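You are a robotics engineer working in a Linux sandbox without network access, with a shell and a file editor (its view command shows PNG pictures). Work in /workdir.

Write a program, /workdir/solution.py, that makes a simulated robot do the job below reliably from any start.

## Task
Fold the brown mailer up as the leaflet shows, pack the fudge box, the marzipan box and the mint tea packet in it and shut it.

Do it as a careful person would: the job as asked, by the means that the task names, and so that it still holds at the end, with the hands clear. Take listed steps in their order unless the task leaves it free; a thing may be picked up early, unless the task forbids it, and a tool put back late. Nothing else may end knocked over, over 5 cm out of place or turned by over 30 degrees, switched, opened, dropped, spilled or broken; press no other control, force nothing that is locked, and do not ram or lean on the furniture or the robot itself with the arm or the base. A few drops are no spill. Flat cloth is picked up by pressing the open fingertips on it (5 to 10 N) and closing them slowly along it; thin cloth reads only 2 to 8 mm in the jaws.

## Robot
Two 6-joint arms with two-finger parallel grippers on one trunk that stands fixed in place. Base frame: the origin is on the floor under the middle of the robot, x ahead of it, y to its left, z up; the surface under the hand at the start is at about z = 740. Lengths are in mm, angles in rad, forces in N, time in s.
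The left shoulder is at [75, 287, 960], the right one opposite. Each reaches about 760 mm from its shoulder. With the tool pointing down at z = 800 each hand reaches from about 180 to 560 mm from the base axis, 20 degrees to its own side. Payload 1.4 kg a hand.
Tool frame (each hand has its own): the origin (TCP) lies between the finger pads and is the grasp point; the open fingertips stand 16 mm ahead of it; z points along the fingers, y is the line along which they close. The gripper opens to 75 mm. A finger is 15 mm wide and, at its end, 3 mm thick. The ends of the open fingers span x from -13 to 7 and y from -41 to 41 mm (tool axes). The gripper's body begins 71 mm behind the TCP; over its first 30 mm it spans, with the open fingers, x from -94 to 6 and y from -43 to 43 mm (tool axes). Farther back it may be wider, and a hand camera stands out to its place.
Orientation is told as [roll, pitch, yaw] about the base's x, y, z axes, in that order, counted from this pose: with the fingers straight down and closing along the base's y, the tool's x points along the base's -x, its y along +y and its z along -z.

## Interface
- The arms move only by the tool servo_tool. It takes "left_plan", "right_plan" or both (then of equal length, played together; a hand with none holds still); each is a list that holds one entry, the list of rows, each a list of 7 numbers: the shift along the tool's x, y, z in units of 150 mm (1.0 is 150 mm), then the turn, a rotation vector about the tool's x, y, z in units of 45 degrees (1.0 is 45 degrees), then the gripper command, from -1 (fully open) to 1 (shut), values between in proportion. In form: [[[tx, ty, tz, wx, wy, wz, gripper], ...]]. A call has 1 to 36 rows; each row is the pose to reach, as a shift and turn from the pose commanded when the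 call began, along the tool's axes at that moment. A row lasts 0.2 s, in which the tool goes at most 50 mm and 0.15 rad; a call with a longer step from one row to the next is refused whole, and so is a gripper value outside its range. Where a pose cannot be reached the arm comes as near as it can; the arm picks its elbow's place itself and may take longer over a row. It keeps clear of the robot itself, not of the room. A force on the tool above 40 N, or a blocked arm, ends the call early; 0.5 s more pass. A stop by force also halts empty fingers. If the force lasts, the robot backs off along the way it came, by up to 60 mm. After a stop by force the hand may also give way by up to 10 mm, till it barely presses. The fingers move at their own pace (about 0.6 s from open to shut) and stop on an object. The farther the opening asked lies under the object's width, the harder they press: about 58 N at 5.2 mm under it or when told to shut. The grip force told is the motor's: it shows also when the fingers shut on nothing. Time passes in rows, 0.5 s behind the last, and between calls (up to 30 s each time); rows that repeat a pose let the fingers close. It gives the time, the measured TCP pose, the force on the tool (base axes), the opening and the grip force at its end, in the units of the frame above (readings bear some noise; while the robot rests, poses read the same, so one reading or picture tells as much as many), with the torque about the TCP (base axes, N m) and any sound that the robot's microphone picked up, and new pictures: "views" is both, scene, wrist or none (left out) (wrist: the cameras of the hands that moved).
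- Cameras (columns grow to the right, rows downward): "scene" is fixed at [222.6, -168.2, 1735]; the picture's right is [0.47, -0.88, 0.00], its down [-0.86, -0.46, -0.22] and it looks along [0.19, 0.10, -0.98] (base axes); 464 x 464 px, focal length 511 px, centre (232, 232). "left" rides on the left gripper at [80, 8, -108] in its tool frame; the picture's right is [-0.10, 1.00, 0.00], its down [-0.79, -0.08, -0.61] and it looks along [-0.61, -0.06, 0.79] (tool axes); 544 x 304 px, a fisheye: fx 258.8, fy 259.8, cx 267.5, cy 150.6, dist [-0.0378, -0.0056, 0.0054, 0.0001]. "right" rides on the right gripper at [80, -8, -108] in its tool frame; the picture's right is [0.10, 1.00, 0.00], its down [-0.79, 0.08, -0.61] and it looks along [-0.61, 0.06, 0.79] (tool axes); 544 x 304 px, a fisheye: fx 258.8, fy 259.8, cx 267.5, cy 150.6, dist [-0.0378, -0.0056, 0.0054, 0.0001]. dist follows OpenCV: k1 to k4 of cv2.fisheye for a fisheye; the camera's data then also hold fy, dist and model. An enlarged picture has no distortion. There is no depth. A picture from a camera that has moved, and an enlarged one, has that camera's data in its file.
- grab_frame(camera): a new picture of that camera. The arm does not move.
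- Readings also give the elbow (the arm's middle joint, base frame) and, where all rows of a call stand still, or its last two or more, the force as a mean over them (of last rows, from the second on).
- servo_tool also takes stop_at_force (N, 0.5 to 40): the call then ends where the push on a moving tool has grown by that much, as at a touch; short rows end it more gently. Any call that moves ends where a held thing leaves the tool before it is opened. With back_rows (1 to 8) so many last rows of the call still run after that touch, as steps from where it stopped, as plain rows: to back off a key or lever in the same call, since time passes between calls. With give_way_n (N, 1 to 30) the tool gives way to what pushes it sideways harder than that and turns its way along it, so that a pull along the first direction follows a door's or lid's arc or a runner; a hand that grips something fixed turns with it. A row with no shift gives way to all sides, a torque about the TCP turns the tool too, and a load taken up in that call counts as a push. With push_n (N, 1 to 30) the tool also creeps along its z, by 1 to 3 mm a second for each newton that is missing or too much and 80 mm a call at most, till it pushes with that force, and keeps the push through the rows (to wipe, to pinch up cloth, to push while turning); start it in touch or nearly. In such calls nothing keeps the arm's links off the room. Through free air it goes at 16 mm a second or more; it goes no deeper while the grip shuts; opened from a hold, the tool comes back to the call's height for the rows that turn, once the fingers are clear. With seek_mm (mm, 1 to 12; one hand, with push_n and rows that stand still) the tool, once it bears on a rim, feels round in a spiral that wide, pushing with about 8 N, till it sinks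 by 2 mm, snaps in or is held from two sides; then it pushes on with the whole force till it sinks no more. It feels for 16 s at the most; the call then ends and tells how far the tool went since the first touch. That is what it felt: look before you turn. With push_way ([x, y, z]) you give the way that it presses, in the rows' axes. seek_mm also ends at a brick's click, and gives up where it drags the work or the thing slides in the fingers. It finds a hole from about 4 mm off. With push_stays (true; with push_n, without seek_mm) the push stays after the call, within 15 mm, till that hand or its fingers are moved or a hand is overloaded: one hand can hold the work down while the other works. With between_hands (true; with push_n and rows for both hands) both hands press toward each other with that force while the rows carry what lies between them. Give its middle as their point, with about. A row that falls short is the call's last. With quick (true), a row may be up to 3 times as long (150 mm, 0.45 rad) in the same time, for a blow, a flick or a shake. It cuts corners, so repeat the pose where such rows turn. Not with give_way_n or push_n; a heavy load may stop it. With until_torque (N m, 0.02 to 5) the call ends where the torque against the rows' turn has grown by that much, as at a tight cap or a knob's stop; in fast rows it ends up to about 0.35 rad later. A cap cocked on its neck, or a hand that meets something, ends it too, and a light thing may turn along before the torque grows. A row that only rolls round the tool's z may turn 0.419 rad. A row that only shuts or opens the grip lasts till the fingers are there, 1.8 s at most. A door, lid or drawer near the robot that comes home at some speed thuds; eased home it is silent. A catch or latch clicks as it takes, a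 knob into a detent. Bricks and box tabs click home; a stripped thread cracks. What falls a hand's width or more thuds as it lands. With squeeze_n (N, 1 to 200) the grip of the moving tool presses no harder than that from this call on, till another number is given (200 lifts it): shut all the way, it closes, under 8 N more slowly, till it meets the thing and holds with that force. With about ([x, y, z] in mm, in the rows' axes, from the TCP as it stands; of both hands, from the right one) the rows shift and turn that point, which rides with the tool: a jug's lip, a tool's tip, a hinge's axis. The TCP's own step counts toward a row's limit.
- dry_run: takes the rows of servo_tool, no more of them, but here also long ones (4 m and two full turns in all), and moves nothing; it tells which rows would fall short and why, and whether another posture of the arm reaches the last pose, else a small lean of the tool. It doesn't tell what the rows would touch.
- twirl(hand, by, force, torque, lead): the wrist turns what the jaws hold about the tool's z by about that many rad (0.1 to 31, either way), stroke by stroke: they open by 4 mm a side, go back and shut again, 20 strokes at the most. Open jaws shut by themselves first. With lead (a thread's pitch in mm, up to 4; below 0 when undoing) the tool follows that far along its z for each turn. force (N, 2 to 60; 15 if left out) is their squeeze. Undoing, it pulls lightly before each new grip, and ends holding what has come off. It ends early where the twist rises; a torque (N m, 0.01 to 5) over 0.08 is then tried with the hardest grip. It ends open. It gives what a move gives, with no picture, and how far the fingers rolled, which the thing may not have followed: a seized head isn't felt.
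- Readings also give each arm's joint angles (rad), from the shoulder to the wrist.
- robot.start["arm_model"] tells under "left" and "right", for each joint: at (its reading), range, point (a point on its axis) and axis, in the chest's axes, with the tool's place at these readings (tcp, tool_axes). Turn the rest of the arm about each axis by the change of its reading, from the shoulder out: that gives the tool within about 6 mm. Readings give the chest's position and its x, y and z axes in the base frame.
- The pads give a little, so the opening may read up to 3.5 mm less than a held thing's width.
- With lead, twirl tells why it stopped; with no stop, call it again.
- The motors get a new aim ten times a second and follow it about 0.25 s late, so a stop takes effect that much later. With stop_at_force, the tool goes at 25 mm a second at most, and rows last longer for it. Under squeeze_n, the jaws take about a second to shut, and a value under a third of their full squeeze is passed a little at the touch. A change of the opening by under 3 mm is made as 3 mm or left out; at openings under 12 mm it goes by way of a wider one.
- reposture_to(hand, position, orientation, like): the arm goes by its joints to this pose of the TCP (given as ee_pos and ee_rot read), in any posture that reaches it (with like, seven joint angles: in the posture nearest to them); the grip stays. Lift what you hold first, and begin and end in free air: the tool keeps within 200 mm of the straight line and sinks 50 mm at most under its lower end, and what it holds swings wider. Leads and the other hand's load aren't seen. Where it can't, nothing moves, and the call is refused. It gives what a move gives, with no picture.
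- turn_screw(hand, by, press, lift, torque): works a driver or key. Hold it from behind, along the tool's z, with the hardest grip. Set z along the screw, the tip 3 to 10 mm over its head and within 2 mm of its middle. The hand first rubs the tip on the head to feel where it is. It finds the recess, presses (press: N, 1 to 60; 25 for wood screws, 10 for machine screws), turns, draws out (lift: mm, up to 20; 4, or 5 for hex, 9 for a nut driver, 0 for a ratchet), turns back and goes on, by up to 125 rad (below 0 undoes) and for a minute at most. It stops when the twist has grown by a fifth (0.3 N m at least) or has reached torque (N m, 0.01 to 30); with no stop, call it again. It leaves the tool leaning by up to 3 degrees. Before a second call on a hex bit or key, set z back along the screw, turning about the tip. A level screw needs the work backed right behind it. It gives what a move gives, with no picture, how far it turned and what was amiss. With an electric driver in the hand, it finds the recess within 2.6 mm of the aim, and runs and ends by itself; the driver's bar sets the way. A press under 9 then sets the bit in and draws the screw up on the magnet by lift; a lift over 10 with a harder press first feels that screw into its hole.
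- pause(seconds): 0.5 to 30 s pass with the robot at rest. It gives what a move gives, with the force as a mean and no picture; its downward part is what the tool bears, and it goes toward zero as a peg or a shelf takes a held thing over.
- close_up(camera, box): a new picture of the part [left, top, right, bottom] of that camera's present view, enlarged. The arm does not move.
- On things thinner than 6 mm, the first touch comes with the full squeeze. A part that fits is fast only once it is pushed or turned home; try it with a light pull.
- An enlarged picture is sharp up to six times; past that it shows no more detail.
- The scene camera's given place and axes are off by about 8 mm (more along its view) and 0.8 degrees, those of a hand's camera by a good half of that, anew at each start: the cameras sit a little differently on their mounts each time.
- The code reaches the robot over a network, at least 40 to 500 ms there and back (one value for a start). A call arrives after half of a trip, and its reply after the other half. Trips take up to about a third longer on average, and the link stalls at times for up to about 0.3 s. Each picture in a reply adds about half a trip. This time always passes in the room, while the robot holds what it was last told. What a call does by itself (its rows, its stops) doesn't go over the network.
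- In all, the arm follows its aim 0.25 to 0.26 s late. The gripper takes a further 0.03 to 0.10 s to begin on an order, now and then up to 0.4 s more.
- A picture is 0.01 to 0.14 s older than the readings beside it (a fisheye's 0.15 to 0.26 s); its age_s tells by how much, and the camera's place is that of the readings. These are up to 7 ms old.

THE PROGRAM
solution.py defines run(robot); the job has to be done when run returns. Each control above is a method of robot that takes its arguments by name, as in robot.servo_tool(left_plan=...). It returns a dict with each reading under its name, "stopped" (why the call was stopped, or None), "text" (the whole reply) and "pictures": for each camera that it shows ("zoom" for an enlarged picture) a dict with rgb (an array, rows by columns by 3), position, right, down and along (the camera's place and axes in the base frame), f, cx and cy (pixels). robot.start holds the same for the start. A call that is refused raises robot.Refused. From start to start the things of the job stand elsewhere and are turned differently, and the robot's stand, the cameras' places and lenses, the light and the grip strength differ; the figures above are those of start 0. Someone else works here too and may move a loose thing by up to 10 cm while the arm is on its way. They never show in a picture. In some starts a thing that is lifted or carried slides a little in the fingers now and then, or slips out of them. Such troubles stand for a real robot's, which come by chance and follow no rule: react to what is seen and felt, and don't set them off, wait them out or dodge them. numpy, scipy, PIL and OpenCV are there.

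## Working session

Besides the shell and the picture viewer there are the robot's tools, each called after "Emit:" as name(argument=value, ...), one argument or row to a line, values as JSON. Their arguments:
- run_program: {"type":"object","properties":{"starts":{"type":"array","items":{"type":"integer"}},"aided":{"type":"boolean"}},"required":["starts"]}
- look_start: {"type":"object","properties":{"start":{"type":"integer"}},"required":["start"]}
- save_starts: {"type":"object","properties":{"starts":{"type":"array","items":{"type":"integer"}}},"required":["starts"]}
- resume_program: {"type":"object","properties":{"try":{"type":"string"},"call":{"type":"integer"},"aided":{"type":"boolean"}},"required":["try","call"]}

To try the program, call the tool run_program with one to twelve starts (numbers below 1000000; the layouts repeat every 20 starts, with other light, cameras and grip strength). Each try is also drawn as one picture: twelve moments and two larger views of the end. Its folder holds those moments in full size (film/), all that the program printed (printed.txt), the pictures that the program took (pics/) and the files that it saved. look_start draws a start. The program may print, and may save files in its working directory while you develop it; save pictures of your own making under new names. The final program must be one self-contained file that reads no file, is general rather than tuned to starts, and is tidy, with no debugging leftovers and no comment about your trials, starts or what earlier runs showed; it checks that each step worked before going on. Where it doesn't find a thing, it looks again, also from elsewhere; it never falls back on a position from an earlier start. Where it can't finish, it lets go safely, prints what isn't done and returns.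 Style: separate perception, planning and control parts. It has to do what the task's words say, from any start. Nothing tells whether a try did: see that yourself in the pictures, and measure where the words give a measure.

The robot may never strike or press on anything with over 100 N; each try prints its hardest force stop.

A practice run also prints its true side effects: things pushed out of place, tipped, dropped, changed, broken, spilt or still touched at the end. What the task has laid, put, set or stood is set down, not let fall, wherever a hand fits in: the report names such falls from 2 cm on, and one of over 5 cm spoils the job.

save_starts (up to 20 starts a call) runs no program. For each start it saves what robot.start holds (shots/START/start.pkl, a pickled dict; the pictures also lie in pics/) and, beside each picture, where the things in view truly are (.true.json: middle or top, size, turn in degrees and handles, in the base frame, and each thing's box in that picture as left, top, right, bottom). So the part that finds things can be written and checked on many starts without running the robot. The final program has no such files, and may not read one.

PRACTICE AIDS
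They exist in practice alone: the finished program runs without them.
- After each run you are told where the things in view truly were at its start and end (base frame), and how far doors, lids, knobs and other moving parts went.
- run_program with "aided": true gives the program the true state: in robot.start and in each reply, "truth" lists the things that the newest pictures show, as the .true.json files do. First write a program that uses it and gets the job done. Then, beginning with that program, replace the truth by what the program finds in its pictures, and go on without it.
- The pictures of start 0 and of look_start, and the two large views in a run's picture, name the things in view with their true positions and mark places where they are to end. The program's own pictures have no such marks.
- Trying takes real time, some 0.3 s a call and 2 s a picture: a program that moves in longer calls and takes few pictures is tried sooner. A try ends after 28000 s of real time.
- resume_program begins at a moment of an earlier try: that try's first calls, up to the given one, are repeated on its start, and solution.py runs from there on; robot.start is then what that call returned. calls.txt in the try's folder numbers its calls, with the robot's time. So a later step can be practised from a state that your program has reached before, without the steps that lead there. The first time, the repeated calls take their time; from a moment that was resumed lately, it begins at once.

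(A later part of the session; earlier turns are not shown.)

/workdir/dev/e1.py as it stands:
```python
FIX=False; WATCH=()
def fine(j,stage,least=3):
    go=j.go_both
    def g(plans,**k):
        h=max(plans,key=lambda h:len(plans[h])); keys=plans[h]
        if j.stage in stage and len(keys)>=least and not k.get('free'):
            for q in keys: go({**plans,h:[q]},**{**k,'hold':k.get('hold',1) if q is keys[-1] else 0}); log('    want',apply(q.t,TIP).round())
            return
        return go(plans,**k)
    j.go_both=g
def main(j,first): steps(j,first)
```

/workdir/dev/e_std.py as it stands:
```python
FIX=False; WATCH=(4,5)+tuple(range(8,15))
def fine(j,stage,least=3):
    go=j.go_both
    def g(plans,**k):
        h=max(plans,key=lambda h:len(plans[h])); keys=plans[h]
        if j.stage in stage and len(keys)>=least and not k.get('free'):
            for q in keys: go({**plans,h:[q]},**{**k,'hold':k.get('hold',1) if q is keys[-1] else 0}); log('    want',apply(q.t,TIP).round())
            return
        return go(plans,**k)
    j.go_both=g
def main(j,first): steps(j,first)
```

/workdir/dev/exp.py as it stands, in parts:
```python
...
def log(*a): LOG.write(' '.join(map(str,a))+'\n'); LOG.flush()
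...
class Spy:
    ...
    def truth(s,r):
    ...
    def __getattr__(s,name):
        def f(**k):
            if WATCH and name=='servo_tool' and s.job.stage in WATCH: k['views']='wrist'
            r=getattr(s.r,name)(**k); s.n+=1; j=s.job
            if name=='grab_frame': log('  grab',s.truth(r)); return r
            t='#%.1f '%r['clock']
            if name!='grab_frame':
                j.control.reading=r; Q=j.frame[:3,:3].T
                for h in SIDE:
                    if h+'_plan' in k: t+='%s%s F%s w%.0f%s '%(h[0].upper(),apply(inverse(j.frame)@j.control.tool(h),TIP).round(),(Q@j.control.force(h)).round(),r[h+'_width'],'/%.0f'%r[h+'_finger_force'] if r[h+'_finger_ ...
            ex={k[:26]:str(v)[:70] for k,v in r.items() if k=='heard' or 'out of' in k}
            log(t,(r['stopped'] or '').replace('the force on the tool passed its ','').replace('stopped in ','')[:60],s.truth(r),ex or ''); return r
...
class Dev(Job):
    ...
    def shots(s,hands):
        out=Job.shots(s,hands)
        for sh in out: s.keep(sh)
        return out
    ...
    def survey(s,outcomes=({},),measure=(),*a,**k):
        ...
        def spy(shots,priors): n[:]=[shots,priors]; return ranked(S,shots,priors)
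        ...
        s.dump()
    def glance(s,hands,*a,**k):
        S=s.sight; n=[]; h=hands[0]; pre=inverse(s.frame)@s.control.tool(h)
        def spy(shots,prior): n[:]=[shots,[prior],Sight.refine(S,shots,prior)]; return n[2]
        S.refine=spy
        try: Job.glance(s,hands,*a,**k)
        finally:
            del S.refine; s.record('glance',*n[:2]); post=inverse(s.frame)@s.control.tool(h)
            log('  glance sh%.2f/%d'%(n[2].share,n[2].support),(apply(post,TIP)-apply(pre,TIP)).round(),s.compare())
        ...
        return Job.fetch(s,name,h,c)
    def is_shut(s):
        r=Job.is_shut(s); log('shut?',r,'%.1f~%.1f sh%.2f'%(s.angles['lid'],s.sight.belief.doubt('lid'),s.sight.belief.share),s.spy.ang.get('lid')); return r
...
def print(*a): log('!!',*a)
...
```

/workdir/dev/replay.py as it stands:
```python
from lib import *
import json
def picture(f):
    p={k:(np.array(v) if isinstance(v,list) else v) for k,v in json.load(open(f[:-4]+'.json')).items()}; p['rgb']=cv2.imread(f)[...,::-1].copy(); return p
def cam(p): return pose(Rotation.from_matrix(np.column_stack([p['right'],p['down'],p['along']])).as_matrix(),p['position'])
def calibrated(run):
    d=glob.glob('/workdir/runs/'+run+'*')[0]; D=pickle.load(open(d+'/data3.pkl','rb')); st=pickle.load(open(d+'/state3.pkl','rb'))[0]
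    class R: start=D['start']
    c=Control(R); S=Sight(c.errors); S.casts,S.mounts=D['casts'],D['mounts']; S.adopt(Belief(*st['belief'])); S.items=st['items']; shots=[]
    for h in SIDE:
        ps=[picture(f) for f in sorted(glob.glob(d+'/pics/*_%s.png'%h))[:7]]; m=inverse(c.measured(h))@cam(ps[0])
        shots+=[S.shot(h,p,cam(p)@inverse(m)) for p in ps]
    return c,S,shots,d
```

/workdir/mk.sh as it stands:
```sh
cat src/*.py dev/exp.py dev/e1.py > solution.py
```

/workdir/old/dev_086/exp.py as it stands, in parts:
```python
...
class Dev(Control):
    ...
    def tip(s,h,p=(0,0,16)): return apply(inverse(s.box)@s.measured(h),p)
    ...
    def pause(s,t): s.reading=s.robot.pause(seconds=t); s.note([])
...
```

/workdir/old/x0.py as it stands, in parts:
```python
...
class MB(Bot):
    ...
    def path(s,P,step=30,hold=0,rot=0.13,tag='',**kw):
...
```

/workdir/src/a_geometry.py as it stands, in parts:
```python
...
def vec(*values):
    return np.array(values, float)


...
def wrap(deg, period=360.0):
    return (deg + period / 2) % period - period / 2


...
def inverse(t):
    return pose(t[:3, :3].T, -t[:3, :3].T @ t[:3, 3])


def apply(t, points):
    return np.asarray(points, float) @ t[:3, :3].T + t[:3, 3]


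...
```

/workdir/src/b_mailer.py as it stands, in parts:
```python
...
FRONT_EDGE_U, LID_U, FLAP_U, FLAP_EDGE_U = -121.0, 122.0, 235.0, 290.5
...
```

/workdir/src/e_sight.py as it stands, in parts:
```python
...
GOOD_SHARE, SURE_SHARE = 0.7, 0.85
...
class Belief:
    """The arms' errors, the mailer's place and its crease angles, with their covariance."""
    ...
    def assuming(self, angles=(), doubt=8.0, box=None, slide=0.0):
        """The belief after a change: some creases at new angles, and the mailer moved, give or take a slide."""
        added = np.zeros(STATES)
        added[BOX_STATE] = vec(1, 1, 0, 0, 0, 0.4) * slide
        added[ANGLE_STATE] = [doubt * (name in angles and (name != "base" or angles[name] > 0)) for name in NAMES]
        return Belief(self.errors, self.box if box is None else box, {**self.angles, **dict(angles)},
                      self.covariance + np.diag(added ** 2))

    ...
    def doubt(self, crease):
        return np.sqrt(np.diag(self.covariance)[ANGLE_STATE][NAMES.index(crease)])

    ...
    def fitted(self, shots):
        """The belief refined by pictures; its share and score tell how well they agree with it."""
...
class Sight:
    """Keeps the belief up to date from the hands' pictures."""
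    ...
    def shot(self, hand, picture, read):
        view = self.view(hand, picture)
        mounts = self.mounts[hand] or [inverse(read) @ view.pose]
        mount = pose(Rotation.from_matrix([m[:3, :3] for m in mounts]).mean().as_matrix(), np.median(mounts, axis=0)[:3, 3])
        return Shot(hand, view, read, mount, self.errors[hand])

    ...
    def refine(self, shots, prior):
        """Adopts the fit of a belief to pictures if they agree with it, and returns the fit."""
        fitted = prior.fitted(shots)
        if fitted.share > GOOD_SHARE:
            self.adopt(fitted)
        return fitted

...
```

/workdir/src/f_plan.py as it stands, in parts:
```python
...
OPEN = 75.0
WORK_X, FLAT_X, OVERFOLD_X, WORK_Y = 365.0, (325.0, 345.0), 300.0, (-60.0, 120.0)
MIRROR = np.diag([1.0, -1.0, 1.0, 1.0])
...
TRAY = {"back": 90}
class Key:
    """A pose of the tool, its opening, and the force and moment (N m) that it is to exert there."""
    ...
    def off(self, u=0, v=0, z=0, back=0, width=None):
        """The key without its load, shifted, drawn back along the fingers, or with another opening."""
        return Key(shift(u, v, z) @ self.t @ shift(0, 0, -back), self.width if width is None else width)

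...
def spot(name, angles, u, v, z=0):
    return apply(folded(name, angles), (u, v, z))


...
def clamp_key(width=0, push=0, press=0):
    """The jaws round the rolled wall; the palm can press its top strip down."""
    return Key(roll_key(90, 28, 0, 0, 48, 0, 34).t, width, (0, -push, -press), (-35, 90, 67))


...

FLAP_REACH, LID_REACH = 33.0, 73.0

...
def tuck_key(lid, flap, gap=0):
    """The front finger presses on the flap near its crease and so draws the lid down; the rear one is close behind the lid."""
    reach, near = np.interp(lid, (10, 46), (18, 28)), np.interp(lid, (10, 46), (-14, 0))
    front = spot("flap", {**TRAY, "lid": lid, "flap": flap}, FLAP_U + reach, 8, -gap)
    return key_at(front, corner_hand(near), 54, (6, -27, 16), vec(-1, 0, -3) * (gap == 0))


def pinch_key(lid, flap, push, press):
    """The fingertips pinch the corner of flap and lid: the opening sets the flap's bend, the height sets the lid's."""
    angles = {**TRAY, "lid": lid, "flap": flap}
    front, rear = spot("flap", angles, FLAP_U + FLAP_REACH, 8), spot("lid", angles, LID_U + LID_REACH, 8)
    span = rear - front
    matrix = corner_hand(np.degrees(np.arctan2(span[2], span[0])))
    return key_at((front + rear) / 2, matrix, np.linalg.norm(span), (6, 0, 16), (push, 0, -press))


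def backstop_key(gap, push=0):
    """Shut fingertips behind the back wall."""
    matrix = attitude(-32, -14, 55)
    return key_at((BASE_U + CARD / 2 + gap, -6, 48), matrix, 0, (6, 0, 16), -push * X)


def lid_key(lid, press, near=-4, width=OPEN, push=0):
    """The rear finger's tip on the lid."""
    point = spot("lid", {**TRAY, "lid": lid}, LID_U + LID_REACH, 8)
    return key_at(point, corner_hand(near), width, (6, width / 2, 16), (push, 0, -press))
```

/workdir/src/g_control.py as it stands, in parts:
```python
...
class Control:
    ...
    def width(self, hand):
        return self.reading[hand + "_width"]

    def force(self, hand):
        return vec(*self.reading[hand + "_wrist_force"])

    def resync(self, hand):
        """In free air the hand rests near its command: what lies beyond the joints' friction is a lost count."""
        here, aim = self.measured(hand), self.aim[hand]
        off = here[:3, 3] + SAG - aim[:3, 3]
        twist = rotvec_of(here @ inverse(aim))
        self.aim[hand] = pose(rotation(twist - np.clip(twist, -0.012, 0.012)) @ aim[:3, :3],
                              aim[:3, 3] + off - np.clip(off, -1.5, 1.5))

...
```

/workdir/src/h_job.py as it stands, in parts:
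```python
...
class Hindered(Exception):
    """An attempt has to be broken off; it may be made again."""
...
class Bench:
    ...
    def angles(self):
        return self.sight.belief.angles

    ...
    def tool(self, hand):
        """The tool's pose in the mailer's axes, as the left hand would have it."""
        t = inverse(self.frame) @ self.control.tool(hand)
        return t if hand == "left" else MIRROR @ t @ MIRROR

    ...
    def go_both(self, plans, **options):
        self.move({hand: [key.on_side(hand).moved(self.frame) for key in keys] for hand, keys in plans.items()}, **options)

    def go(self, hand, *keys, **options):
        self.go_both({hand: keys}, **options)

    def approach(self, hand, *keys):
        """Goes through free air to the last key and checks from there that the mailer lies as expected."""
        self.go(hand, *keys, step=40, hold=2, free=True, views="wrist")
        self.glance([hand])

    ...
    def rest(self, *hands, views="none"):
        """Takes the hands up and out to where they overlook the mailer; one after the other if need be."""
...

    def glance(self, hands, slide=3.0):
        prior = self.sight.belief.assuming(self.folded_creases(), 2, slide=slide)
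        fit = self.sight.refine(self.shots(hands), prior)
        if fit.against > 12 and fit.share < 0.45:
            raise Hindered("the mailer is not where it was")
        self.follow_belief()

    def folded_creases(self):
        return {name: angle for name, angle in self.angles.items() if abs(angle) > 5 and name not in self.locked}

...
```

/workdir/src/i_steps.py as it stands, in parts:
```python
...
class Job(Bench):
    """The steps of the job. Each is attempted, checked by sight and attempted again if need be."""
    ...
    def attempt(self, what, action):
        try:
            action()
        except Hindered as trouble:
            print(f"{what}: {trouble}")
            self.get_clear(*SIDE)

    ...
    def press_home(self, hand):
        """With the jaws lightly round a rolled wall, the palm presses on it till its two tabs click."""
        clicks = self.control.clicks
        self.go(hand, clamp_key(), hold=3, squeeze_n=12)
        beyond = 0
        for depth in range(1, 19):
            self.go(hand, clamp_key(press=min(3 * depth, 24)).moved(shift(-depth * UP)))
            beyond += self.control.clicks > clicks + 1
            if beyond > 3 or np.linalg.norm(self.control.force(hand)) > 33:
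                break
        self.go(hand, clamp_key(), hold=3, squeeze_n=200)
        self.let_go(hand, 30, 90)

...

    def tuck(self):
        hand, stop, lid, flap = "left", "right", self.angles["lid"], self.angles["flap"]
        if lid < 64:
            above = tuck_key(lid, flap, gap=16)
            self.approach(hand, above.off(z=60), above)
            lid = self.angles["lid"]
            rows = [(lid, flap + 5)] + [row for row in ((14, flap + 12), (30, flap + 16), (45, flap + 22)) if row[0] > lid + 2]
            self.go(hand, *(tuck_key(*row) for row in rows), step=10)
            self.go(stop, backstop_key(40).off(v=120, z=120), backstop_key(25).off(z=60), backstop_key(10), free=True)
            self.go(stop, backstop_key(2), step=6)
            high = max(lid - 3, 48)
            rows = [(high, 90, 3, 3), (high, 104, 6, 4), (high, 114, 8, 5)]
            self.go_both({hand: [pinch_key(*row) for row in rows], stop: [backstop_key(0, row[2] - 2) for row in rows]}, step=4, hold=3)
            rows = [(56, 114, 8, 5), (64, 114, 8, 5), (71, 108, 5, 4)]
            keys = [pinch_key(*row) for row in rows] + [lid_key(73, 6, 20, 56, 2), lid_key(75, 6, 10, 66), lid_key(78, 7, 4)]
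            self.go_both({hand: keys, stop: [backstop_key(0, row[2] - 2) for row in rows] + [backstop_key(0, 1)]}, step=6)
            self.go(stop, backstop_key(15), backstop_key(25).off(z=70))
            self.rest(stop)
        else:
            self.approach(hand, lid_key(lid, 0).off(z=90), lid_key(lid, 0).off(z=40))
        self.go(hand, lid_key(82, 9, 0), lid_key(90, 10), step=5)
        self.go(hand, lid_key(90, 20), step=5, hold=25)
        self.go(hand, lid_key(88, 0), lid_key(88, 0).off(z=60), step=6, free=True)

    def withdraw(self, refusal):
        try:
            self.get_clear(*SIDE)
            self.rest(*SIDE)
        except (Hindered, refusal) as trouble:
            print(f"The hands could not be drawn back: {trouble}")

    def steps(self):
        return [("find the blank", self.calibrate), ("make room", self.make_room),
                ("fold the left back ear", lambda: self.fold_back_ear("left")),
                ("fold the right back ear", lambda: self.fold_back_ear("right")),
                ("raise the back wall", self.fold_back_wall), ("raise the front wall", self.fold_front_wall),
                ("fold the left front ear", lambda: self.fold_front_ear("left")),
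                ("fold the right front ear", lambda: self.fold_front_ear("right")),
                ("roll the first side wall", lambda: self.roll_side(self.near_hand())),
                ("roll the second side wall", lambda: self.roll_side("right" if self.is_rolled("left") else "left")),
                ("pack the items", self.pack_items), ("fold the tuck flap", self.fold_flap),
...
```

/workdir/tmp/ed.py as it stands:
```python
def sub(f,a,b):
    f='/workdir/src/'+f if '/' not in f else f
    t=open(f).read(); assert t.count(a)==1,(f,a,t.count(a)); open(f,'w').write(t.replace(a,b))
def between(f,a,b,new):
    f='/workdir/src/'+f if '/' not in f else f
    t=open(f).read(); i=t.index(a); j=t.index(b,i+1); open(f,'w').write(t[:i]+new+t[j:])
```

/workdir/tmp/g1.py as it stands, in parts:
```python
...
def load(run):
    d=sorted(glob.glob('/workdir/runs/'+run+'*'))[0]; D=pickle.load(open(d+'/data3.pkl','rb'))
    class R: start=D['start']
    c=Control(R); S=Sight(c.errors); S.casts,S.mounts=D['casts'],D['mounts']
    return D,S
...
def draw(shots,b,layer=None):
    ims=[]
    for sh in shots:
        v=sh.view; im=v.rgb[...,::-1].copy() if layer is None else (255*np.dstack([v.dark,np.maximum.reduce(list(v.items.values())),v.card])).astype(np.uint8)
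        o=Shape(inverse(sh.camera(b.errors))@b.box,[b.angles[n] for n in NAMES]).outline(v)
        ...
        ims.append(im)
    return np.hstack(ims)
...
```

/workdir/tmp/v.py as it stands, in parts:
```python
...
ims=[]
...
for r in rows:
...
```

```bash
cd /workdir && cat > /tmp/p.py <<'E'
import sys; sys.path.insert(0,'tmp')
from ed import *
sub('src/h_job.py','''    def glance(self, hands, slide=3.0):
        prior = self.sight.belief.assuming(self.folded_creases(), 2, slide=slide)
        fit = self.sight.refine(self.shots(hands), prior)
        if fit.against > 12 and fit.share < 0.45:
''','''    def glance(self, hand):
        """Corrects the belief by a hand's picture; one that does not fit is taken again once the arm has settled."""
        prior = self.sight.belief.assuming(self.folded_creases(), 2, slide=3)
        fit = self.sight.refine(self.shots([hand]), prior)
        if fit.share <= GOOD_SHARE:
            self.control.pause(1.0)
            self.control.resync(hand)
            fit = self.sight.refine(self.shots([hand]), prior)
        if fit.against > 12 and fit.share < 0.45:
''')
sub('src/h_job.py','self.glance([hand])','self.glance(hand)')
sub('src/f_plan.py','365.0, (325.0, 345.0)','365.0, (325.0, 338.0)')
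sub('dev/exp.py','''def glance(s,hands,*a,**k):
        S=s.sight; n=[]; h=hands[0];''','''def glance(s,h,*a,**k):
        S=s.sight; n=[]; hands=h;''')
sub('dev/exp.py',"n[:]=[shots,[prior],Sight.refine(S,shots,prior)]; return n[2]","n and log('  reglance after sh%.2f'%n[2].share); n[:]=[shots,[prior],Sight.refine(S,shots,prior)]; return n[2]")
E
python3 /tmp/p.py; cp dev/e_std.py dev/e1.py; cat >> dev/e1.py <<'E'
WATCH=(14,)
def main(j,first):
    fine(j,(14,)); j.stage=14; j.attempt('t',j.tuck)
E
sh mk.sh; for r in 132_start12 133_start0 133_start3 133_start4 133_start10; do ./lg $r 130 14-14 | sed -n '5,10p'; done
```

```text
281 L[74 5 197] F[-10 4 -4] w54
 glance sh0.61/21 [0 0 0] d[1 0]-0.3 Lwing:101/97 lid:2/-2
282 L[-29 7 126] F[4 -1 3] w54 flap=79 lid=47
283 R[74 9 51] F[0 -2 3] w0 M[364 26]0
284 R[65 8 45] F[8 2 -3] w0
285 L[-19 6 109] F[-3 -1 3] w43 R[62 9 46] F[7 2 -1] w0 M[366 24]1 flap=116 lid=55
 glance sh0.63/21 [0 0 0] d[0 -4]-0.3 Lwing:101/98 lid:3/-1 Rwing:104/97
278 L[-30 7 126] F[4 -1 2] w54 flap=78 lid=47
279 R[73 8 54] F[0 0 3] w0
280 R[66 8 46] F[5 2 -2] w0
281 L[-19 7 109] F[-5 1 4] w42 R[64 9 44] F[8 1 0] w0 M[365 31]0 flap=116 lid=55
282 L[-49 8 76] F[-3 2 3] w75 R[65 8 44] F[7 2 -3] w0 M[355 33]1 flap=98 lid=80
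 glance sh0.70/25 [1 0 0] d[-3 -1]0.2 Rwing:101/97 flap:51/58
308 L[-29 7 129] F[4 -2 2] w54 M[369 28]1 flap=75 lid=46
309 R[75 8 52] F[1 -1 1] w0
310 R[67 7 45] F[8 2 -4] w0
311 L[-18 6 110] F[-2 -2 4] w42 R[65 8 45] F[8 1 0] w0 M[369 27]1 flap=116 lid=55
312 L[-46 7 77] F[-1 1 4] w75 R[65 8 44] F[3 0 -2] w0 M[357 29]1 flap=100 lid=77
 glance sh0.62/21 [0 0 0] d[1 2]-0.6 Lwing:103/98 Rwing:104/97 lid:3/-1
292 L[-27 6 127] F[4 -2 3] w54 flap=81 lid=46
293 R[76 7 52] F[2 0 2] w0
294 R[67 8 45] F[8 1 -2] w0
295 L[-18 4 110] F[-4 -1 2] w43 R[63 8 45] F[3 -1 -2] w0 M[363 26]2 flap=116 lid=56
296 L[-43 7 78] F[2 0 3] w75 R[65 8 46] F[-4 -2 -1] w0 M[349 28]2 flap=101 lid=74
 glance sh0.61/16 [0 0 0] d[0 -3]-0.6 lid:3/-2 flap:51/57 Lwing:102/98
278 L[-31 8 127] F[4 -2 3] w54 M[366 28]0 flap=79 lid=46
279 R[75 7 50] F[0 -1 3] w0
280 R[66 7 44] F[8 2 -4] w0
281 L[-25 5 112] F[0 0 1] w48 R[65 8 45] F[2 0 0] w0 row 7 (left hand): the held thing left the tool; the command M[367 26]0 flap=
282 L[-18 6 113] F[-1 -4 5] w43/3 R[63 8 48] F[8 0 -3] w0 flap=116
```

Emit:
resume_program(
  try="133_start2",
  call=294,
  aided=true,
)

```text
start 2: the program ran to its end; ended at 818 s after 23 calls; force stops 1, the hardest at 42 N; side effects: gift box lid is still touched; gift box flap is still touched; picture: runs/134_start2/film.png
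truly, at the start (base frame, mm): brown mailer middle [343.0, 41.0, 741.0], turned -59.0 degrees; fudge box middle [593.0, 267.0, 749.0], turned -36.0 degrees; brown mailer inside top [346.0, 43.0, 743.0], turned -59.0 degrees; marzipan box middle [282.0, -226.0, 749.0], turned 26.0 degrees; mint tea packet middle [597.0, -202.0, 749.0], turned -40.0 degrees; brown mailer right front ear middle [326.0, -104.0, 741.0], turned to -0.0 degrees (shut 90.0, open 0.0); brown mailer left back ear middle [360.0, 187.0, 741.0], turned to 0.0 degrees (shut 90.0, open 0.0); brown mailer left outer wall middle [279.0, 148.0, 741.0], turned to -0.0 degrees (shut 90.0, open 0.0); brown mailer left wall top middle [261.0, 178.0, 741.0], turned to 0.0 degrees (shut 90.0, open 0.0); brown mailer right outer wall middle [407.0, -66.0, 741.0], turned to -0.0 degrees (shut 90.0, open 0.0); brown mailer left lid wing middle [444.0, 224.0, 741.0], turned to 0.0 degrees (shut 90.0, open 0.0); brown mailer right wall top middle [425.0, -96.0, 741.0], turned to 0.0 degrees (shut 90.0, open 0.0); brown mailer left inner wall middle [243.0, 208.0, 741.0], turned to 0.0 degrees (shut 90.0, open 0.0); brown mailer front wall middle [265.0, -5.0, 741.0], turned to 0.0 degrees (shut 90.0, open 0.0); brown mailer back wall middle [421.0, 87.0, 741.0], turned to -0.0 degrees (shut 90.0, open 0.0); brown mailer right inner wall middle [442.0, -126.0, 741.0], turned to 0.0 degrees (shut 90.0, open 0.0)
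truly, at the end (base frame, mm): brown mailer middle [319.0, 27.0, 741.0], turned -90.0 degrees; fudge box middle [328.0, 76.0, 752.0], turned -3.0 degrees; brown mailer inside top [323.0, 27.0, 743.0], turned -90.0 degrees; marzipan box middle [318.0, 26.0, 752.0], turned 1.0 degrees; mint tea packet middle [324.0, -28.0, 752.0], turned -1.0 degrees; brown mailer tuck flap middle [312.0, 27.0, 902.0], turned to 90.7 degrees (shut 90.0, open 0.0); brown mailer lid middle [358.0, 27.0, 858.0], turned to 19.9 degrees (shut 90.0, open 0.0); brown mailer left lid wing middle [337.0, 107.0, 851.0], turned to 94.0 degrees (shut 90.0, open 0.0); brown mailer right lid wing middle [335.0, -53.0, 851.0], turned to 94.4 degrees (shut 90.0, open 0.0); brown mailer left wall top middle [320.0, 117.0, 805.0], turned to 79.6 degrees (shut 90.0, open 0.0); brown mailer back wall middle [378.0, 27.0, 773.0], turned to 90.3 degrees (shut 90.0, open 0.0); brown mailer front wall middle [260.0, 28.0, 773.0], turned to 90.0 degrees (shut 90.0, open 0.0); brown mailer right wall top middle [319.0, -63.0, 805.0], turned to 81.0 degrees (shut 90.0, open 0.0); brown mailer left inner wall middle [320.0, 113.0, 775.0], turned to 99.6 degrees (shut 90.0, open 0.0); brown mailer left outer wall middle [320.0, 121.0, 773.0], turned to 89.7 degrees (shut 90.0, open 0.0); brown mailer left front ear middle [287.0, 117.0, 772.0], turned to 89.5 degrees (shut 90.0, open 0.0)
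truly, parts that move: brown mailer right front ear turns from 90 (shut) to 0 (open) degrees: -0 at the start, -14.1 to 139.4 on the way, 89.5 at the end; brown mailer left back ear turns from 90 (shut) to 0 (open) degrees: 0 at the start, 0 to 150.7 on the way, 89.5 at the end; brown mailer left outer wall turns from 90 (shut) to 0 (open) degrees: -0 at the start, -0 to 90.4 on the way, 89.7 at the end; brown mailer left wall top turns from 90 (shut) to 0 (open) degrees: 0 at the start, 0 to 82.2 on the way, 79.6 at the end; brown mailer right outer wall turns from 90 (shut) to 0 (open) degrees: -0 at the start, -0 to 90.4 on the way, 89.6 at the end; brown mailer left lid wing turns from 90 (shut) to 0 (open) degrees: 0 at the start, 0 to 164.9 on the way, 94 at the end; brown mailer right wall top turns from 90 (shut) to 0 (open) degrees: 0 at the start, 0 to 93.1 on the way, 81 at the end; brown mailer left inner wall turns from 90 (shut) to 0 (open) degrees: 0 at the start, 0 to 111.3 on the way, 99.6 at the end
```

```bash
cd /workdir && ./lg 134 150 | tr '\n' '|' | sed 's/| want/ want/g' | tr '|' '\n'; python3 tmp/v.py 134 left,right 0.7 3 3 6 8
```

```text
--- 134_start2
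resume 0.7 133_start2/sta stage 13
295 L[75 2 200] F[1 -1 1] w54 M[365 26]1 lid=-3
296
 grab
 reglance after sh0.63
 glance sh0.61/20 [0 0 0] d[0 -1]-0.6 Lwing:101/97 lid:1/-3 flap:52/58
298 L[61 5 181] F[8 -3 5] w54 M[366 26]1 flap=78 lid=2 want [69 3 185]
299 L[34 5 173] F[7 -2 3] w54 lid=14 want [40 3 177]
300 L[-2 6 155] F[5 -1 3] w54 flap=80 lid=30 want [6 3 161]
301 L[-28 7 129] F[3 -1 3] w54 lid=45 want [-19 3 135]
302 R[74 9 51] F[-3 -2 3] w0
303 R[66 8 44] F[7 2 -4] w0
304 L[-20 7 116] F[-2 0 5] w54 R[61 8 45] F[6 0 -3] w0 M[364 25]1 flap=98 lid=48 want [-21 3 119]
305 L[-14 5 112] F[0 -2 2] w46 R[63 10 46] F[11 2 -2] w0 M[367 24]2 flap=116 lid=50 want [-18 3 117]
306 L[2 4 114] F[0 -2 2] w43 R[59 8 46] F[-1 -2 1] w0 Lwing=94 M[362 23]1 Rwing=94 flap=138 lid=34 want [-16 3 115]
307 L[-1 4 107] F[3 -2 2] w43 R[61 8 47] F[-1 0 1] w0 M[360 23]1 lid=36 want [-22 3 104]
308 L[-8 4 97] F[2 -3 2] w43 R[61 9 49] F[-4 -3 0] w0 flap=140 lid=44 want [-27 3 93]
309 L[-13 3 90] F[2 2 6] w46 R[59 9 49] F[-1 -1 0] w0 M[358 24]1 flap=136 lid=47 want [-31 3 82]
310 L[-14 3 89] F[-1 3 6] w57/6 R[59 9 49] F[-1 0 1] w0 M[357 24]1 flap=122 lid=41 want [-38 3 81]
311 L[-14 2 92] F[-4 4 19] w67/5 R[61 9 49] F[3 0 0] w0 M[358 24]1 t1 flap=110 lid=38 want [-44 3 83]
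312 L[-17 2 89] F[-4 3 21] w75 R[61 10 48] F[4 1 -2] w0 M[359 24]0 flap=103 want [-50 3 82]
313 R[91 10 113] F[0 1 -2] w0
314 R[-39 -209 169] F[5 1 1] w75
315 L[4 1 81] F[0 5 24] w75 M[363 22]0 t20 back=86 lid=60
316 L[3 1 78] F[3 3 29] w75 M[362 22]0 t20 lid=62
317 L[-45 3 129] F[1 -1 -4] w75 M[319 27]0 back=90 flap=91 lid=20
END stage 14 cpu 0 calls 23 {'Rfe': 90, 'Lbe': 90, 'Lout': 90, 'Ltop': 80, 'Rout': 90, 'Lwing': 94, 'Rtop': 81, 'Lin': 100, 'front': 90, 'back': 90, '
```

View /workdir/tmp/a.png

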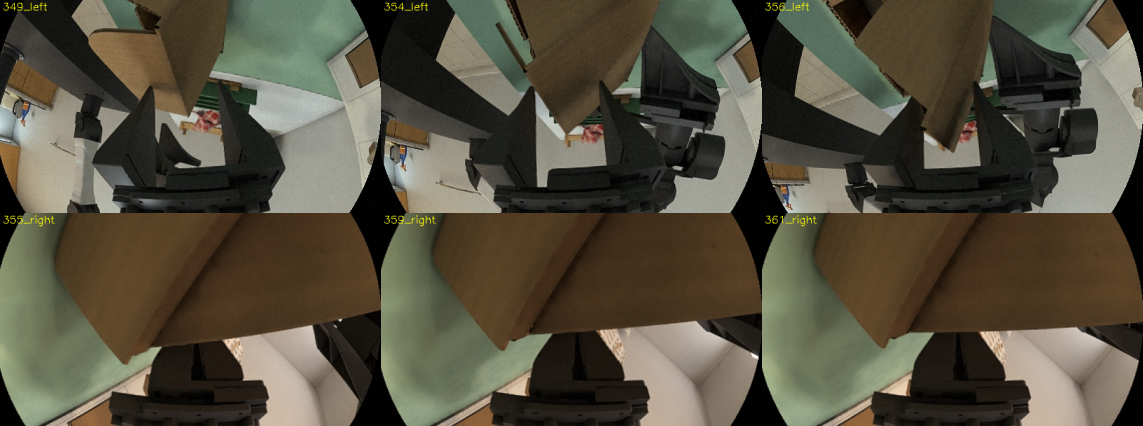

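```bash
cd /workdir/tmp && cat > g3.py <<'E'
from g1 import *
from replay import picture,cam
import re
run=sys.argv[1]; d=glob.glob('/workdir/runs/'+run+'*')[0]
D,S=load(run); rec=[r for r in D['data'] if r['kind']=='glance'][0]
h,p,png,read=rec['shots'][0]; m=inverse(read)@cam(p); b=Belief(*rec['priors'][0])
T=[];cur={'lid':0,'flap':56}
for l in open(d+'/log.txt'):
    for k,v in re.findall(r'(lid|flap)=(-?\d+)',l): cur[k]=int(v)
    if l.startswith('#') and 'L[' in l or l.startswith('  grab'): T.append(dict(cur))
fs=sorted(glob.glob(d+'/pics/*_left.png')); fs=fs[-len(T):]; ims=[]
for f,t in list(zip(fs,T))[:13]:
    p=picture(f); sh=S.shot('left',p,cam(p)@inverse(m)); o=[]
    for dl,df in ((0,0),(4,-8),(-4,8)):
        g=b.assuming({'lid':t['lid']+dl},4,slide=2).assuming({'flap':t['flap']+df},10).fitted([sh]); o.append('%.0f/%.0f~%.1f s%.2f/%d'%(g.angles['lid'],g.angles['flap'],g.doubt('flap'),g.share,g.support))
        if dl==0: ims.append(np.hstack([draw([sh],g)[:,60:440],draw([sh],g,1)[:,60:440]]))
    print(t,*o,sep=' | ')
cv2.imwrite('a.png',np.vstack([np.hstack([ims[int(i)] for i in sys.argv[2:4]]),np.hstack([ims[int(i)] for i in sys.argv[4:6]])]))
E
python3 g3.py 134 0 5 6 7
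```

```text
Traceback (most recent call last):
  File "/workdir/tmp/g3.py", line 6, in <module>
    h,p,png,read=rec['shots'][0]; m=inverse(read)@cam(p); b=Belief(*rec['priors'][0])
    ^^^^^^^^^^^^
TypeError: cannot unpack non-iterable NoneType object
```

View /workdir/tmp/a.png

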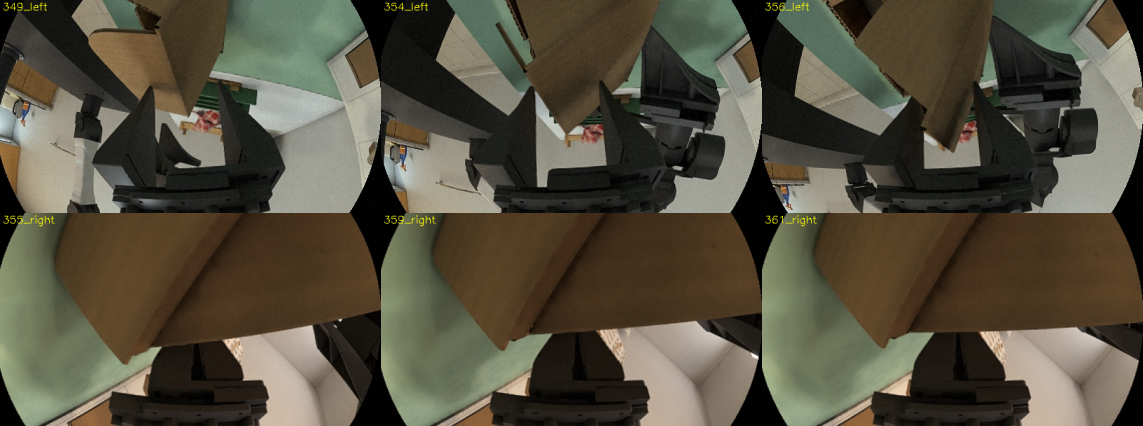

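```bash
cd /workdir/tmp && python3 - <<'E'
s=open('g3.py').read()
s=s.replace("h,p,png,read=rec['shots'][0]; m=inverse(read)@cam(p);","h,p,png,read=[q for r in load(sys.argv[6])[0]['data'] for q in r['shots'] if q and q[0]=='left'][0]; m=inverse(read)@cam(p);")
open('g3.py','w').write(s)
E
python3 g3.py 134 0 5 6 7 133_start2
```

```text
{'lid': -3, 'flap': 56} | -2/56~2.2 s0.86/27 | -2/55~2.3 s0.87/27 | -2/56~2.2 s0.79/24
{'lid': -3, 'flap': 56} | -2/56~2.3 s0.87/26 | -2/55~2.4 s0.89/27 | -2/56~2.3 s0.82/25
{'lid': 2, 'flap': 78} | 3/75~1.7 s0.77/28 | 3/74~1.8 s0.77/28 | 2/75~1.8 s0.76/28
{'lid': 14, 'flap': 78} | 16/77~1.9 s0.85/28 | 16/77~1.9 s0.85/28 | 15/78~2.2 s0.73/26
{'lid': 30, 'flap': 80} | 31/80~1.0 s0.88/42 | 31/80~1.0 s0.88/42 | 31/80~1.0 s0.88/42
{'lid': 45, 'flap': 80} | 46/80~1.1 s0.85/41 | 46/79~1.1 s0.85/41 | 46/80~1.1 s0.85/41
{'lid': 48, 'flap': 98} | 50/98~1.0 s0.78/41 | 50/97~1.0 s0.78/40 | 46/101~1.7 s0.59/31
{'lid': 50, 'flap': 116} | 52/115~2.1 s0.72/24 | 52/114~2.1 s0.70/24 | 46/124~9.1 s0.33/11
{'lid': 34, 'flap': 138} | 35/138~10.3 s0.50/25 | 37/129~5.8 s0.59/23 | 30/146~4.9 s0.44/24
{'lid': 36, 'flap': 138} | 38/138~8.5 s0.49/23 | 39/131~7.8 s0.53/23 | 36/145~6.0 s0.48/25
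{'lid': 44, 'flap': 140} | 47/141~8.3 s0.50/24 | 47/132~10.3 s0.52/24 | 45/147~10.0 s0.43/22
{'lid': 47, 'flap': 136} | 51/137~6.3 s0.54/30 | 51/124~3.1 s0.55/27 | 43/144~7.4 s0.05/2
{'lid': 41, 'flap': 122} | 41/122~8.1 s0.06/2 | 48/102~2.0 s0.22/13 | 37/130~8.5 s0.04/2
```

View /workdir/tmp/a.png

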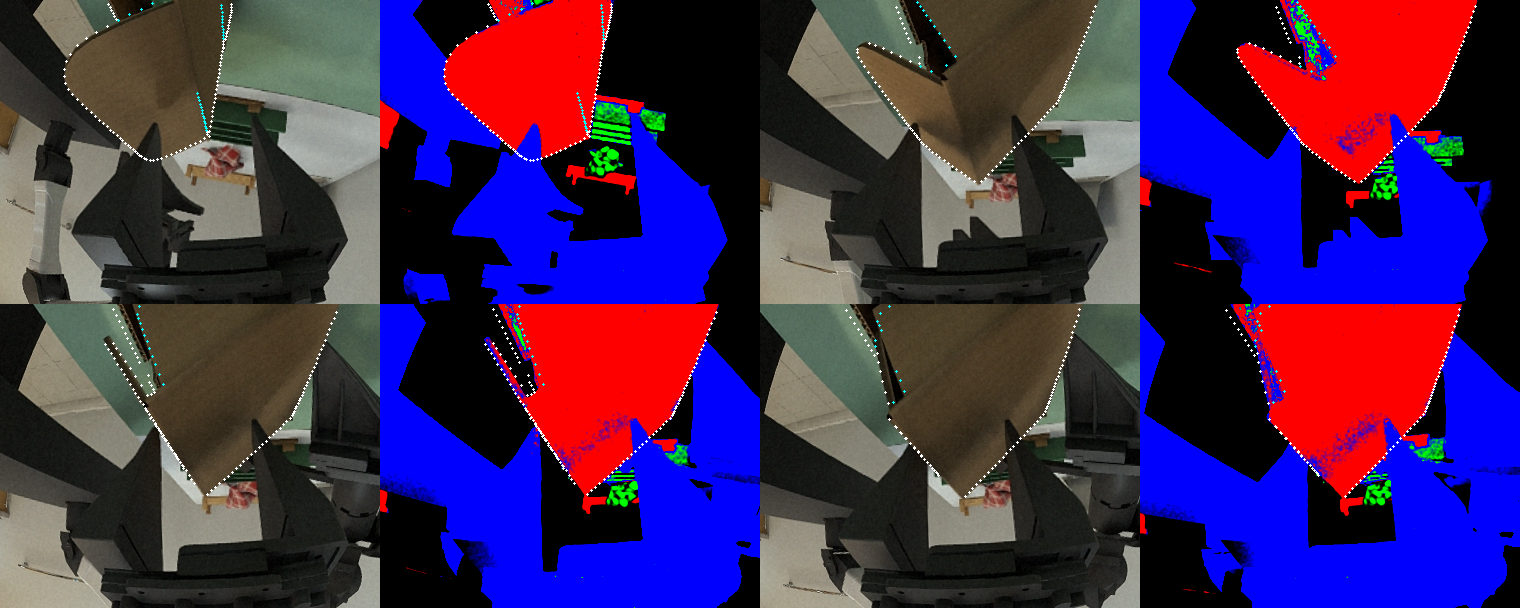

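```bash
cd /workdir && grep -ho "w9/[0-9]*" runs/133_start*/log.txt | sort | uniq -c | tr '\n' ' '; cat > /tmp/p.py <<'E'
import sys; sys.path.insert(0,'tmp')
from ed import *
between('src/i_steps.py','    def tuck(self):','    def withdraw(self','''    def tuck(self):
        hand, lid = "left", self.angles["lid"]
        try:
            if lid < 64:
                self.draw_lid_down(hand)
                self.tuck_flap(hand, "right")
            else:
                self.approach(hand, lid_key(lid, 0).off(z=90), lid_key(lid, 0).off(z=40))
            self.go(hand, lid_key(82, 9, 0), lid_key(90, 10), step=5)
            self.go(hand, lid_key(90, 20), step=5, hold=25)
            self.go(hand, lid_key(88, 0), step=6)
        finally:
            here = Key(self.tool(hand), OPEN)
            self.go(hand, here, here, here.off(z=20), here.off(z=225 - here.t[2, 3]), step=20, free=True)

    def draw_lid_down(self, hand):
        above = tuck_key(self.angles["lid"], self.angles["flap"], gap=16)
        self.approach(hand, above.off(z=60), above)
        lid, flap = self.angles["lid"], self.angles["flap"]
        rows = [(lid, flap + 5)] + [row for row in ((14, flap + 12), (30, flap + 16), (45, flap + 22)) if row[0] > lid + 2]
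        self.go(hand, *(tuck_key(*row) for row in rows), step=10)

    def pinched(self, hand):
        """The angles of lid and flap between the fingers: as the hand's camera sees them, else as the fingertips lie."""
        felt = pinched_angles(self.tool(hand), self.control.width(hand))
        prior = self.sight.belief.assuming({"lid": felt["lid"]}, 4, slide=2).assuming({"flap": felt["flap"]}, 8)
        fit = prior.fitted(self.shots([hand]))
        angles = fit.angles if fit.share > 0.6 and fit.doubt("flap") < 4 else felt
        return angles["lid"], angles["flap"]

    def tuck_flap(self, hand, stop):
        """Pinches the flap in till it clears the front wall and lowers the lid, while the other hand backs the mailer."""
        def pinch(keys, pushes):
            self.go_both({hand: keys, stop: [backstop_key(0, max(push - 2, 1)) for push in pushes]}, step=5, hold=2, views="wrist")
            return self.pinched(hand)

        self.go(stop, backstop_key(40).off(v=120, z=120), backstop_key(25).off(z=60), backstop_key(10), free=True)
        self.go(stop, backstop_key(2), step=6)
        high = max(self.angles["lid"] - 3, 48)
        for bend, push in zip(range(90, 126, 7), (3, 4.5, 5.7, 7, 8.2, 9.2)):
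            lid, flap = pinch([pinch_key(high, bend, push)], [push])
            if flap > TUCKING_FLAP:
                break
        if flap < TUCKING_FLAP - 4 or lid < high - 7:
            raise Hindered("the corner does not sit between the fingers")
        lid, flap = pinch([pinch_key(angle, bend, push) for angle in (56, 64)], [push, push])
        if lid < 58:
            raise Hindered("the lid does not come down")
        keys = [pinch_key(71, bend - 6, push - 3), lid_key(73, 6, 20, 56, 2), lid_key(75, 6, 10, 66), lid_key(78, 7, 4)]
        self.go_both({hand: keys, stop: [backstop_key(0, max(push - 5, 1)), backstop_key(0, 1)]}, step=6)
        self.go(stop, backstop_key(15), backstop_key(25).off(z=70))
        self.rest(stop)

''')
sub('src/f_plan.py','FLAP_REACH, LID_REACH = 33.0, 73.0','FLAP_REACH, LID_REACH, TUCKING_FLAP = 33.0, 73.0, 107.0')
sub('src/f_plan.py','def pinch_key(lid, flap, push, press):','def pinch_key(lid, flap, push):')
sub('src/f_plan.py','''(6, 0, 16), (push, 0, -press))


def backstop''','''(6, 0, 16), (push, 0, -1.8 - 0.4 * push))


def pinched_angles(t, width):
    """The angles of lid and flap at which they lie against the two fingertips."""
    def slant(tip, hinge):
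        return np.degrees(np.arctan2(hinge[0] - tip[0], tip[2] - hinge[2])) % 360

    front, rear = sorted(apply(t, [(6, s * width / 2, 16) for s in (1, -1)]), key=lambda tip: tip[0])
    lid = wrap(slant(rear, spot("back", TRAY, LID_U, 0))) + 2
    return {"lid": lid, "flap": slant(front, spot("lid", {**TRAY, "lid": lid}, FLAP_U, 0)) - lid}


def backstop''')
sub('src/h_job.py','''        return {name: angle for name, angle in self.angles.items() if abs(angle) > 5 and name not in self.locked}''',
'''        """The creases that may have moved by themselves; the lid's does once it stands on the back wall."""
        return {name: angle for name, angle in self.angles.items()
                if (abs(angle) > 5 or name == "lid" and self.locked) and name not in self.locked}''')
sub('src/g_control.py','''    def force(self, hand):''','''    def grip(self, hand):
        return self.reading[hand + "_finger_force"]

    def force(self, hand):''')
sub('src/i_steps.py','''        self.go(hand, clamp_key(), hold=3, squeeze_n=12)
        beyond = 0
''','''        self.go(hand, clamp_key(), hold=3, squeeze_n=12)
        if self.control.grip(hand) > 22:
            self.go(hand, clamp_key(14), clamp_key(), hold=5, squeeze_n=200)
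            self.go(hand, clamp_key(), hold=3, squeeze_n=12)
        beyond = 0
''')
sub('dev/exp.py','''    def is_shut(s):''','''    def pinched(s,h):
        r=Job.pinched(s,h); log('  pinched',vec(*r),'felt',vec(*pinched_angles(s.tool(h),s.control.width(h)).values()),'true',s.spy.ang.get('lid'),s.spy.ang.get('flap')); return r
    def is_shut(s):''')
sub('dev/exp.py',"log('  grab',s.truth(r)); return r","log('  grab',s.truth(r)); j.control.reading=r; return r")
E
python3 /tmp/p.py; cp dev/e_std.py dev/e1.py; sed -i '1s/.*/FIX=False; WATCH=()/' dev/e1.py dev/e_std.py; sh mk.sh; python3 -c "
import sys; sys.path.insert(0,'dev')
from lib import *
for l,f in ((48,90),(48,111),(64,118)):
    k=pinch_key(l,f,5); print(k.width,pinched_angles(k.t,k.width))"
```

```text
      1 w9/12       9 w9/13      28 w9/14      11 w9/15       2 w9/16       6 w9/39       2 w9/40       1 w9/42       5 w9/43       5 w9/51       2 w9/52       6 w9/53       7 w9/54       7 w9/56       6 w9/58 53.967582862307175 {'lid': np.float64(49.61632850041809), 'flap': np.float64(85.63618255769174)}
44.19813777045639 {'lid': np.float64(49.61632850041809), 'flap': np.float64(107.74751827254087)}
40.614938373877806 {'lid': np.float64(65.35080627914974), 'flap': np.float64(114.94748230248476)}
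```

Emit:
resume_program(
  try="133_start2",
  call=294,
  aided=true,
)

```text
start 2: the program ran to its end; ended at 814 s after 18 calls; force stops 0; side effects: none; picture: runs/135_start2/film.png
truly, at the start (base frame, mm): brown mailer middle [343.0, 41.0, 741.0], turned -59.0 degrees; fudge box middle [593.0, 267.0, 749.0], turned -36.0 degrees; brown mailer inside top [346.0, 43.0, 743.0], turned -59.0 degrees; marzipan box middle [282.0, -226.0, 749.0], turned 26.0 degrees; mint tea packet middle [597.0, -202.0, 749.0], turned -40.0 degrees; brown mailer right front ear middle [326.0, -104.0, 741.0], turned to -0.0 degrees (shut 90.0, open 0.0); brown mailer left back ear middle [360.0, 187.0, 741.0], turned to 0.0 degrees (shut 90.0, open 0.0); brown mailer left outer wall middle [279.0, 148.0, 741.0], turned to -0.0 degrees (shut 90.0, open 0.0); brown mailer left wall top middle [261.0, 178.0, 741.0], turned to 0.0 degrees (shut 90.0, open 0.0); brown mailer right outer wall middle [407.0, -66.0, 741.0], turned to -0.0 degrees (shut 90.0, open 0.0); brown mailer left lid wing middle [444.0, 224.0, 741.0], turned to 0.0 degrees (shut 90.0, open 0.0); brown mailer right wall top middle [425.0, -96.0, 741.0], turned to 0.0 degrees (shut 90.0, open 0.0); brown mailer left inner wall middle [243.0, 208.0, 741.0], turned to 0.0 degrees (shut 90.0, open 0.0); brown mailer front wall middle [265.0, -5.0, 741.0], turned to 0.0 degrees (shut 90.0, open 0.0); brown mailer back wall middle [421.0, 87.0, 741.0], turned to -0.0 degrees (shut 90.0, open 0.0); brown mailer right inner wall middle [442.0, -126.0, 741.0], turned to 0.0 degrees (shut 90.0, open 0.0)
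truly, at the end (base frame, mm): brown mailer middle [352.0, 26.0, 741.0], turned -88.0 degrees; brown mailer right wall top middle [355.0, -64.0, 805.0], turned to 80.8 degrees (shut 90.0, open 0.0); brown mailer left wall top middle [348.0, 116.0, 805.0], turned to 79.8 degrees (shut 90.0, open 0.0); brown mailer right outer wall middle [356.0, -68.0, 773.0], turned to 89.6 degrees (shut 90.0, open 0.0); brown mailer left outer wall middle [348.0, 119.0, 773.0], turned to 89.6 degrees (shut 90.0, open 0.0); brown mailer right inner wall middle [355.0, -61.0, 775.0], turned to 98.4 degrees (shut 90.0, open 0.0); brown mailer left inner wall middle [348.0, 112.0, 775.0], turned to 99.4 degrees (shut 90.0, open 0.0); long slat middle [411.0, -303.0, 770.0], turned -180.0 degrees; short slat middle [411.0, -343.0, 770.0], turned -180.0 degrees; brown mailer lid middle [352.0, 26.0, 802.0], turned to 91.5 degrees (shut 90.0, open 0.0); long slat middle [411.0, -383.0, 770.0], turned -180.0 degrees; slat stand middle [411.0, -363.0, 752.0], turned -90.0 degrees; brown mailer front wall middle [292.0, 23.0, 773.0], turned to 89.3 degrees (shut 90.0, open 0.0); brown mailer tuck flap middle [295.0, 23.0, 772.0], turned to 88.1 degrees (shut 90.0, open 0.0); brown mailer back wall middle [410.0, 28.0, 773.0], turned to 90.8 degrees (shut 90.0, open 0.0); short slat middle [411.0, -423.0, 770.0], turned -180.0 degrees
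truly, parts that move: brown mailer right front ear turns from 90 (shut) to 0 (open) degrees: -0 at the start, -0 to -0 on the way, -0 at the end; brown mailer left back ear turns from 90 (shut) to 0 (open) degrees: 0 at the start, 0 to 89.5 on the way, 89.5 at the end; brown mailer left outer wall turns from 90 (shut) to 0 (open) degrees: -0 at the start, -0 to 89.7 on the way, 89.6 at the end; brown mailer left wall top turns from 90 (shut) to 0 (open) degrees: 0 at the start, 0 to 79.8 on the way, 79.8 at the end; brown mailer right outer wall turns from 90 (shut) to 0 (open) degrees: -0 at the start, -0 to 89.6 on the way, 89.6 at the end; brown mailer left lid wing turns from 90 (shut) to 0 (open) degrees: 0 at the start, 0 to 96.6 on the way, 95 at the end; brown mailer right wall top turns from 90 (shut) to 0 (open) degrees: 0 at the start, 0 to 80.8 on the way, 80.8 at the end; brown mailer left inner wall turns from 90 (shut) to 0 (open) degrees: 0 at the start, 0 to 99.4 on the way, 99.4 at the end
```

```bash
cd /workdir && ./lg "" 140
```

```text
--- 135_start2
resume 0.7 133_start2/sta stage 13
== 13 fold the left wing
== 14 shut the lid
shut? False 1.3~0.5 sh0.00 1.2
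295 L[75 2 200] F[1 -1 1] w54 M[365 26]1 lid=-3
 glance sh0.81/25 [-1 -1 0] d[1 0]-0.4 Lwing:101/97 flap:53/58
296 L[-27 7 129] F[4 -1 3] w54 M[366 26]1 flap=81 lid=44
297 R[76 9 52] F[0 -2 2] w0
298 R[66 9 44] F[8 2 -4] w0
299 L[-20 6 115] F[-1 1 6] w54 R[64 8 45] F[7 2 -3] w0 flap=97 lid=49
 pinched [50.7 96.3] felt [51.4 88.6] true 48.8 96.8
300 L[-18 6 112] F[2 -2 2] w52 R[64 9 45] F[8 2 -3] w0 M[366 25]1 flap=106 lid=51
 pinched [53.4 104.6] felt [51.9 98.7] true 51.4 105.7
301 L[-17 6 111] F[1 -2 3] w46 R[63 9 45] F[9 1 -2] w0 flap=115
 pinched [53.7 113.4] felt [52.9 108.8] true 51.8 115.3
302 L[-26 7 88] F[1 -2 1] w46 R[63 9 45] F[9 1 -4] w0 Lwing=95 flap=117 lid=67
 pinched [68.5 108.8] felt [68.5 108.8] true 66.8 117.4
303 L[-45 5 77] F[-2 2 3] w75 R[63 9 46] F[0 0 -2] w0 M[354 27]2 flap=100 lid=77
304 R[91 11 114] F[4 2 -3] w0 M[351 27]2 flap=98 lid=80
305 R[-40 -207 169] F[5 1 1] w75
306 L[-50 6 69] F[-4 4 18] w74 flap=88 lid=92
307 L[-54 9 65] F[-1 4 23] w75
308 L[-49 3 72] F[-2 3 1] w75 M[351 26]2
309 L[-45 1 208] F[0 1 -3] w75 M[352 26]2
310 L[-36 211 172] F[-5 0 -1] w75 R[-41 -209 171] F[3 1 0] w75
S@310 n2 sh0.88 lid=87~0.8 d[-1 0]-0.0 Lwing:101/95 lid:87/92 flap:100/88
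311 L[-30 136 80] F[0 0 3] w75
312 L[-32 211 172] F[-4 -1 -1] w75
shut? True 89.8~1.0 sh0.89 91.5
END stage 14 cpu 1 calls 18 {'Rfe': 90, 'Lbe': 90, 'Lout': 90, 'Ltop': 80, 'Rout': 90, 'Lwing': 95, 'Rtop': 81, 'Lin': 99, 'front': 89, 'bac
```

```bash
cd /workdir && cat > /tmp/p.py <<'E'
import sys; sys.path.insert(0,'tmp')
from ed import *
sub('src/f_plan.py','''LID_U, 0))) + 2
''','''LID_U, 0))) + 1
''')
sub('src/f_plan.py','''FLAP_U, 0)) - lid}''','''FLAP_U, 0)) - lid + 7}''')
E
python3 /tmp/p.py; python3 -c "
import sys; sys.path.insert(0,'dev')
from lib import *
for l,f in ((48,90),(48,111),(64,118)):
    k=pinch_key(l,f,5); print(k.width,pinched_angles(k.t,k.width))"; cp dev/e_std.py dev/e1.py; cat >> dev/e1.py <<'E'
def main(j,first):
    global TUCKING_FLAP
    j.stage=14; TUCKING_FLAP=133; j.attempt('forced',j.tuck); TUCKING_FLAP=107
    j.survey([{"lid": lid, "flap": flap} for lid, flap in ((0, 55), (15, 58), (30, 60), (50, 64), (70, 100), (90, 88))],['lid']); steps(j,14)
E
sh mk.sh
```

```text
53.967582862307175 {'lid': np.float64(48.61632850041809), 'flap': np.float64(93.8198046053401)}
44.19813777045639 {'lid': np.float64(48.61632850041809), 'flap': np.float64(114.64236995680429)}
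40.614938373877806 {'lid': np.float64(64.35080627914974), 'flap': np.float64(121.46938475313817)}
```

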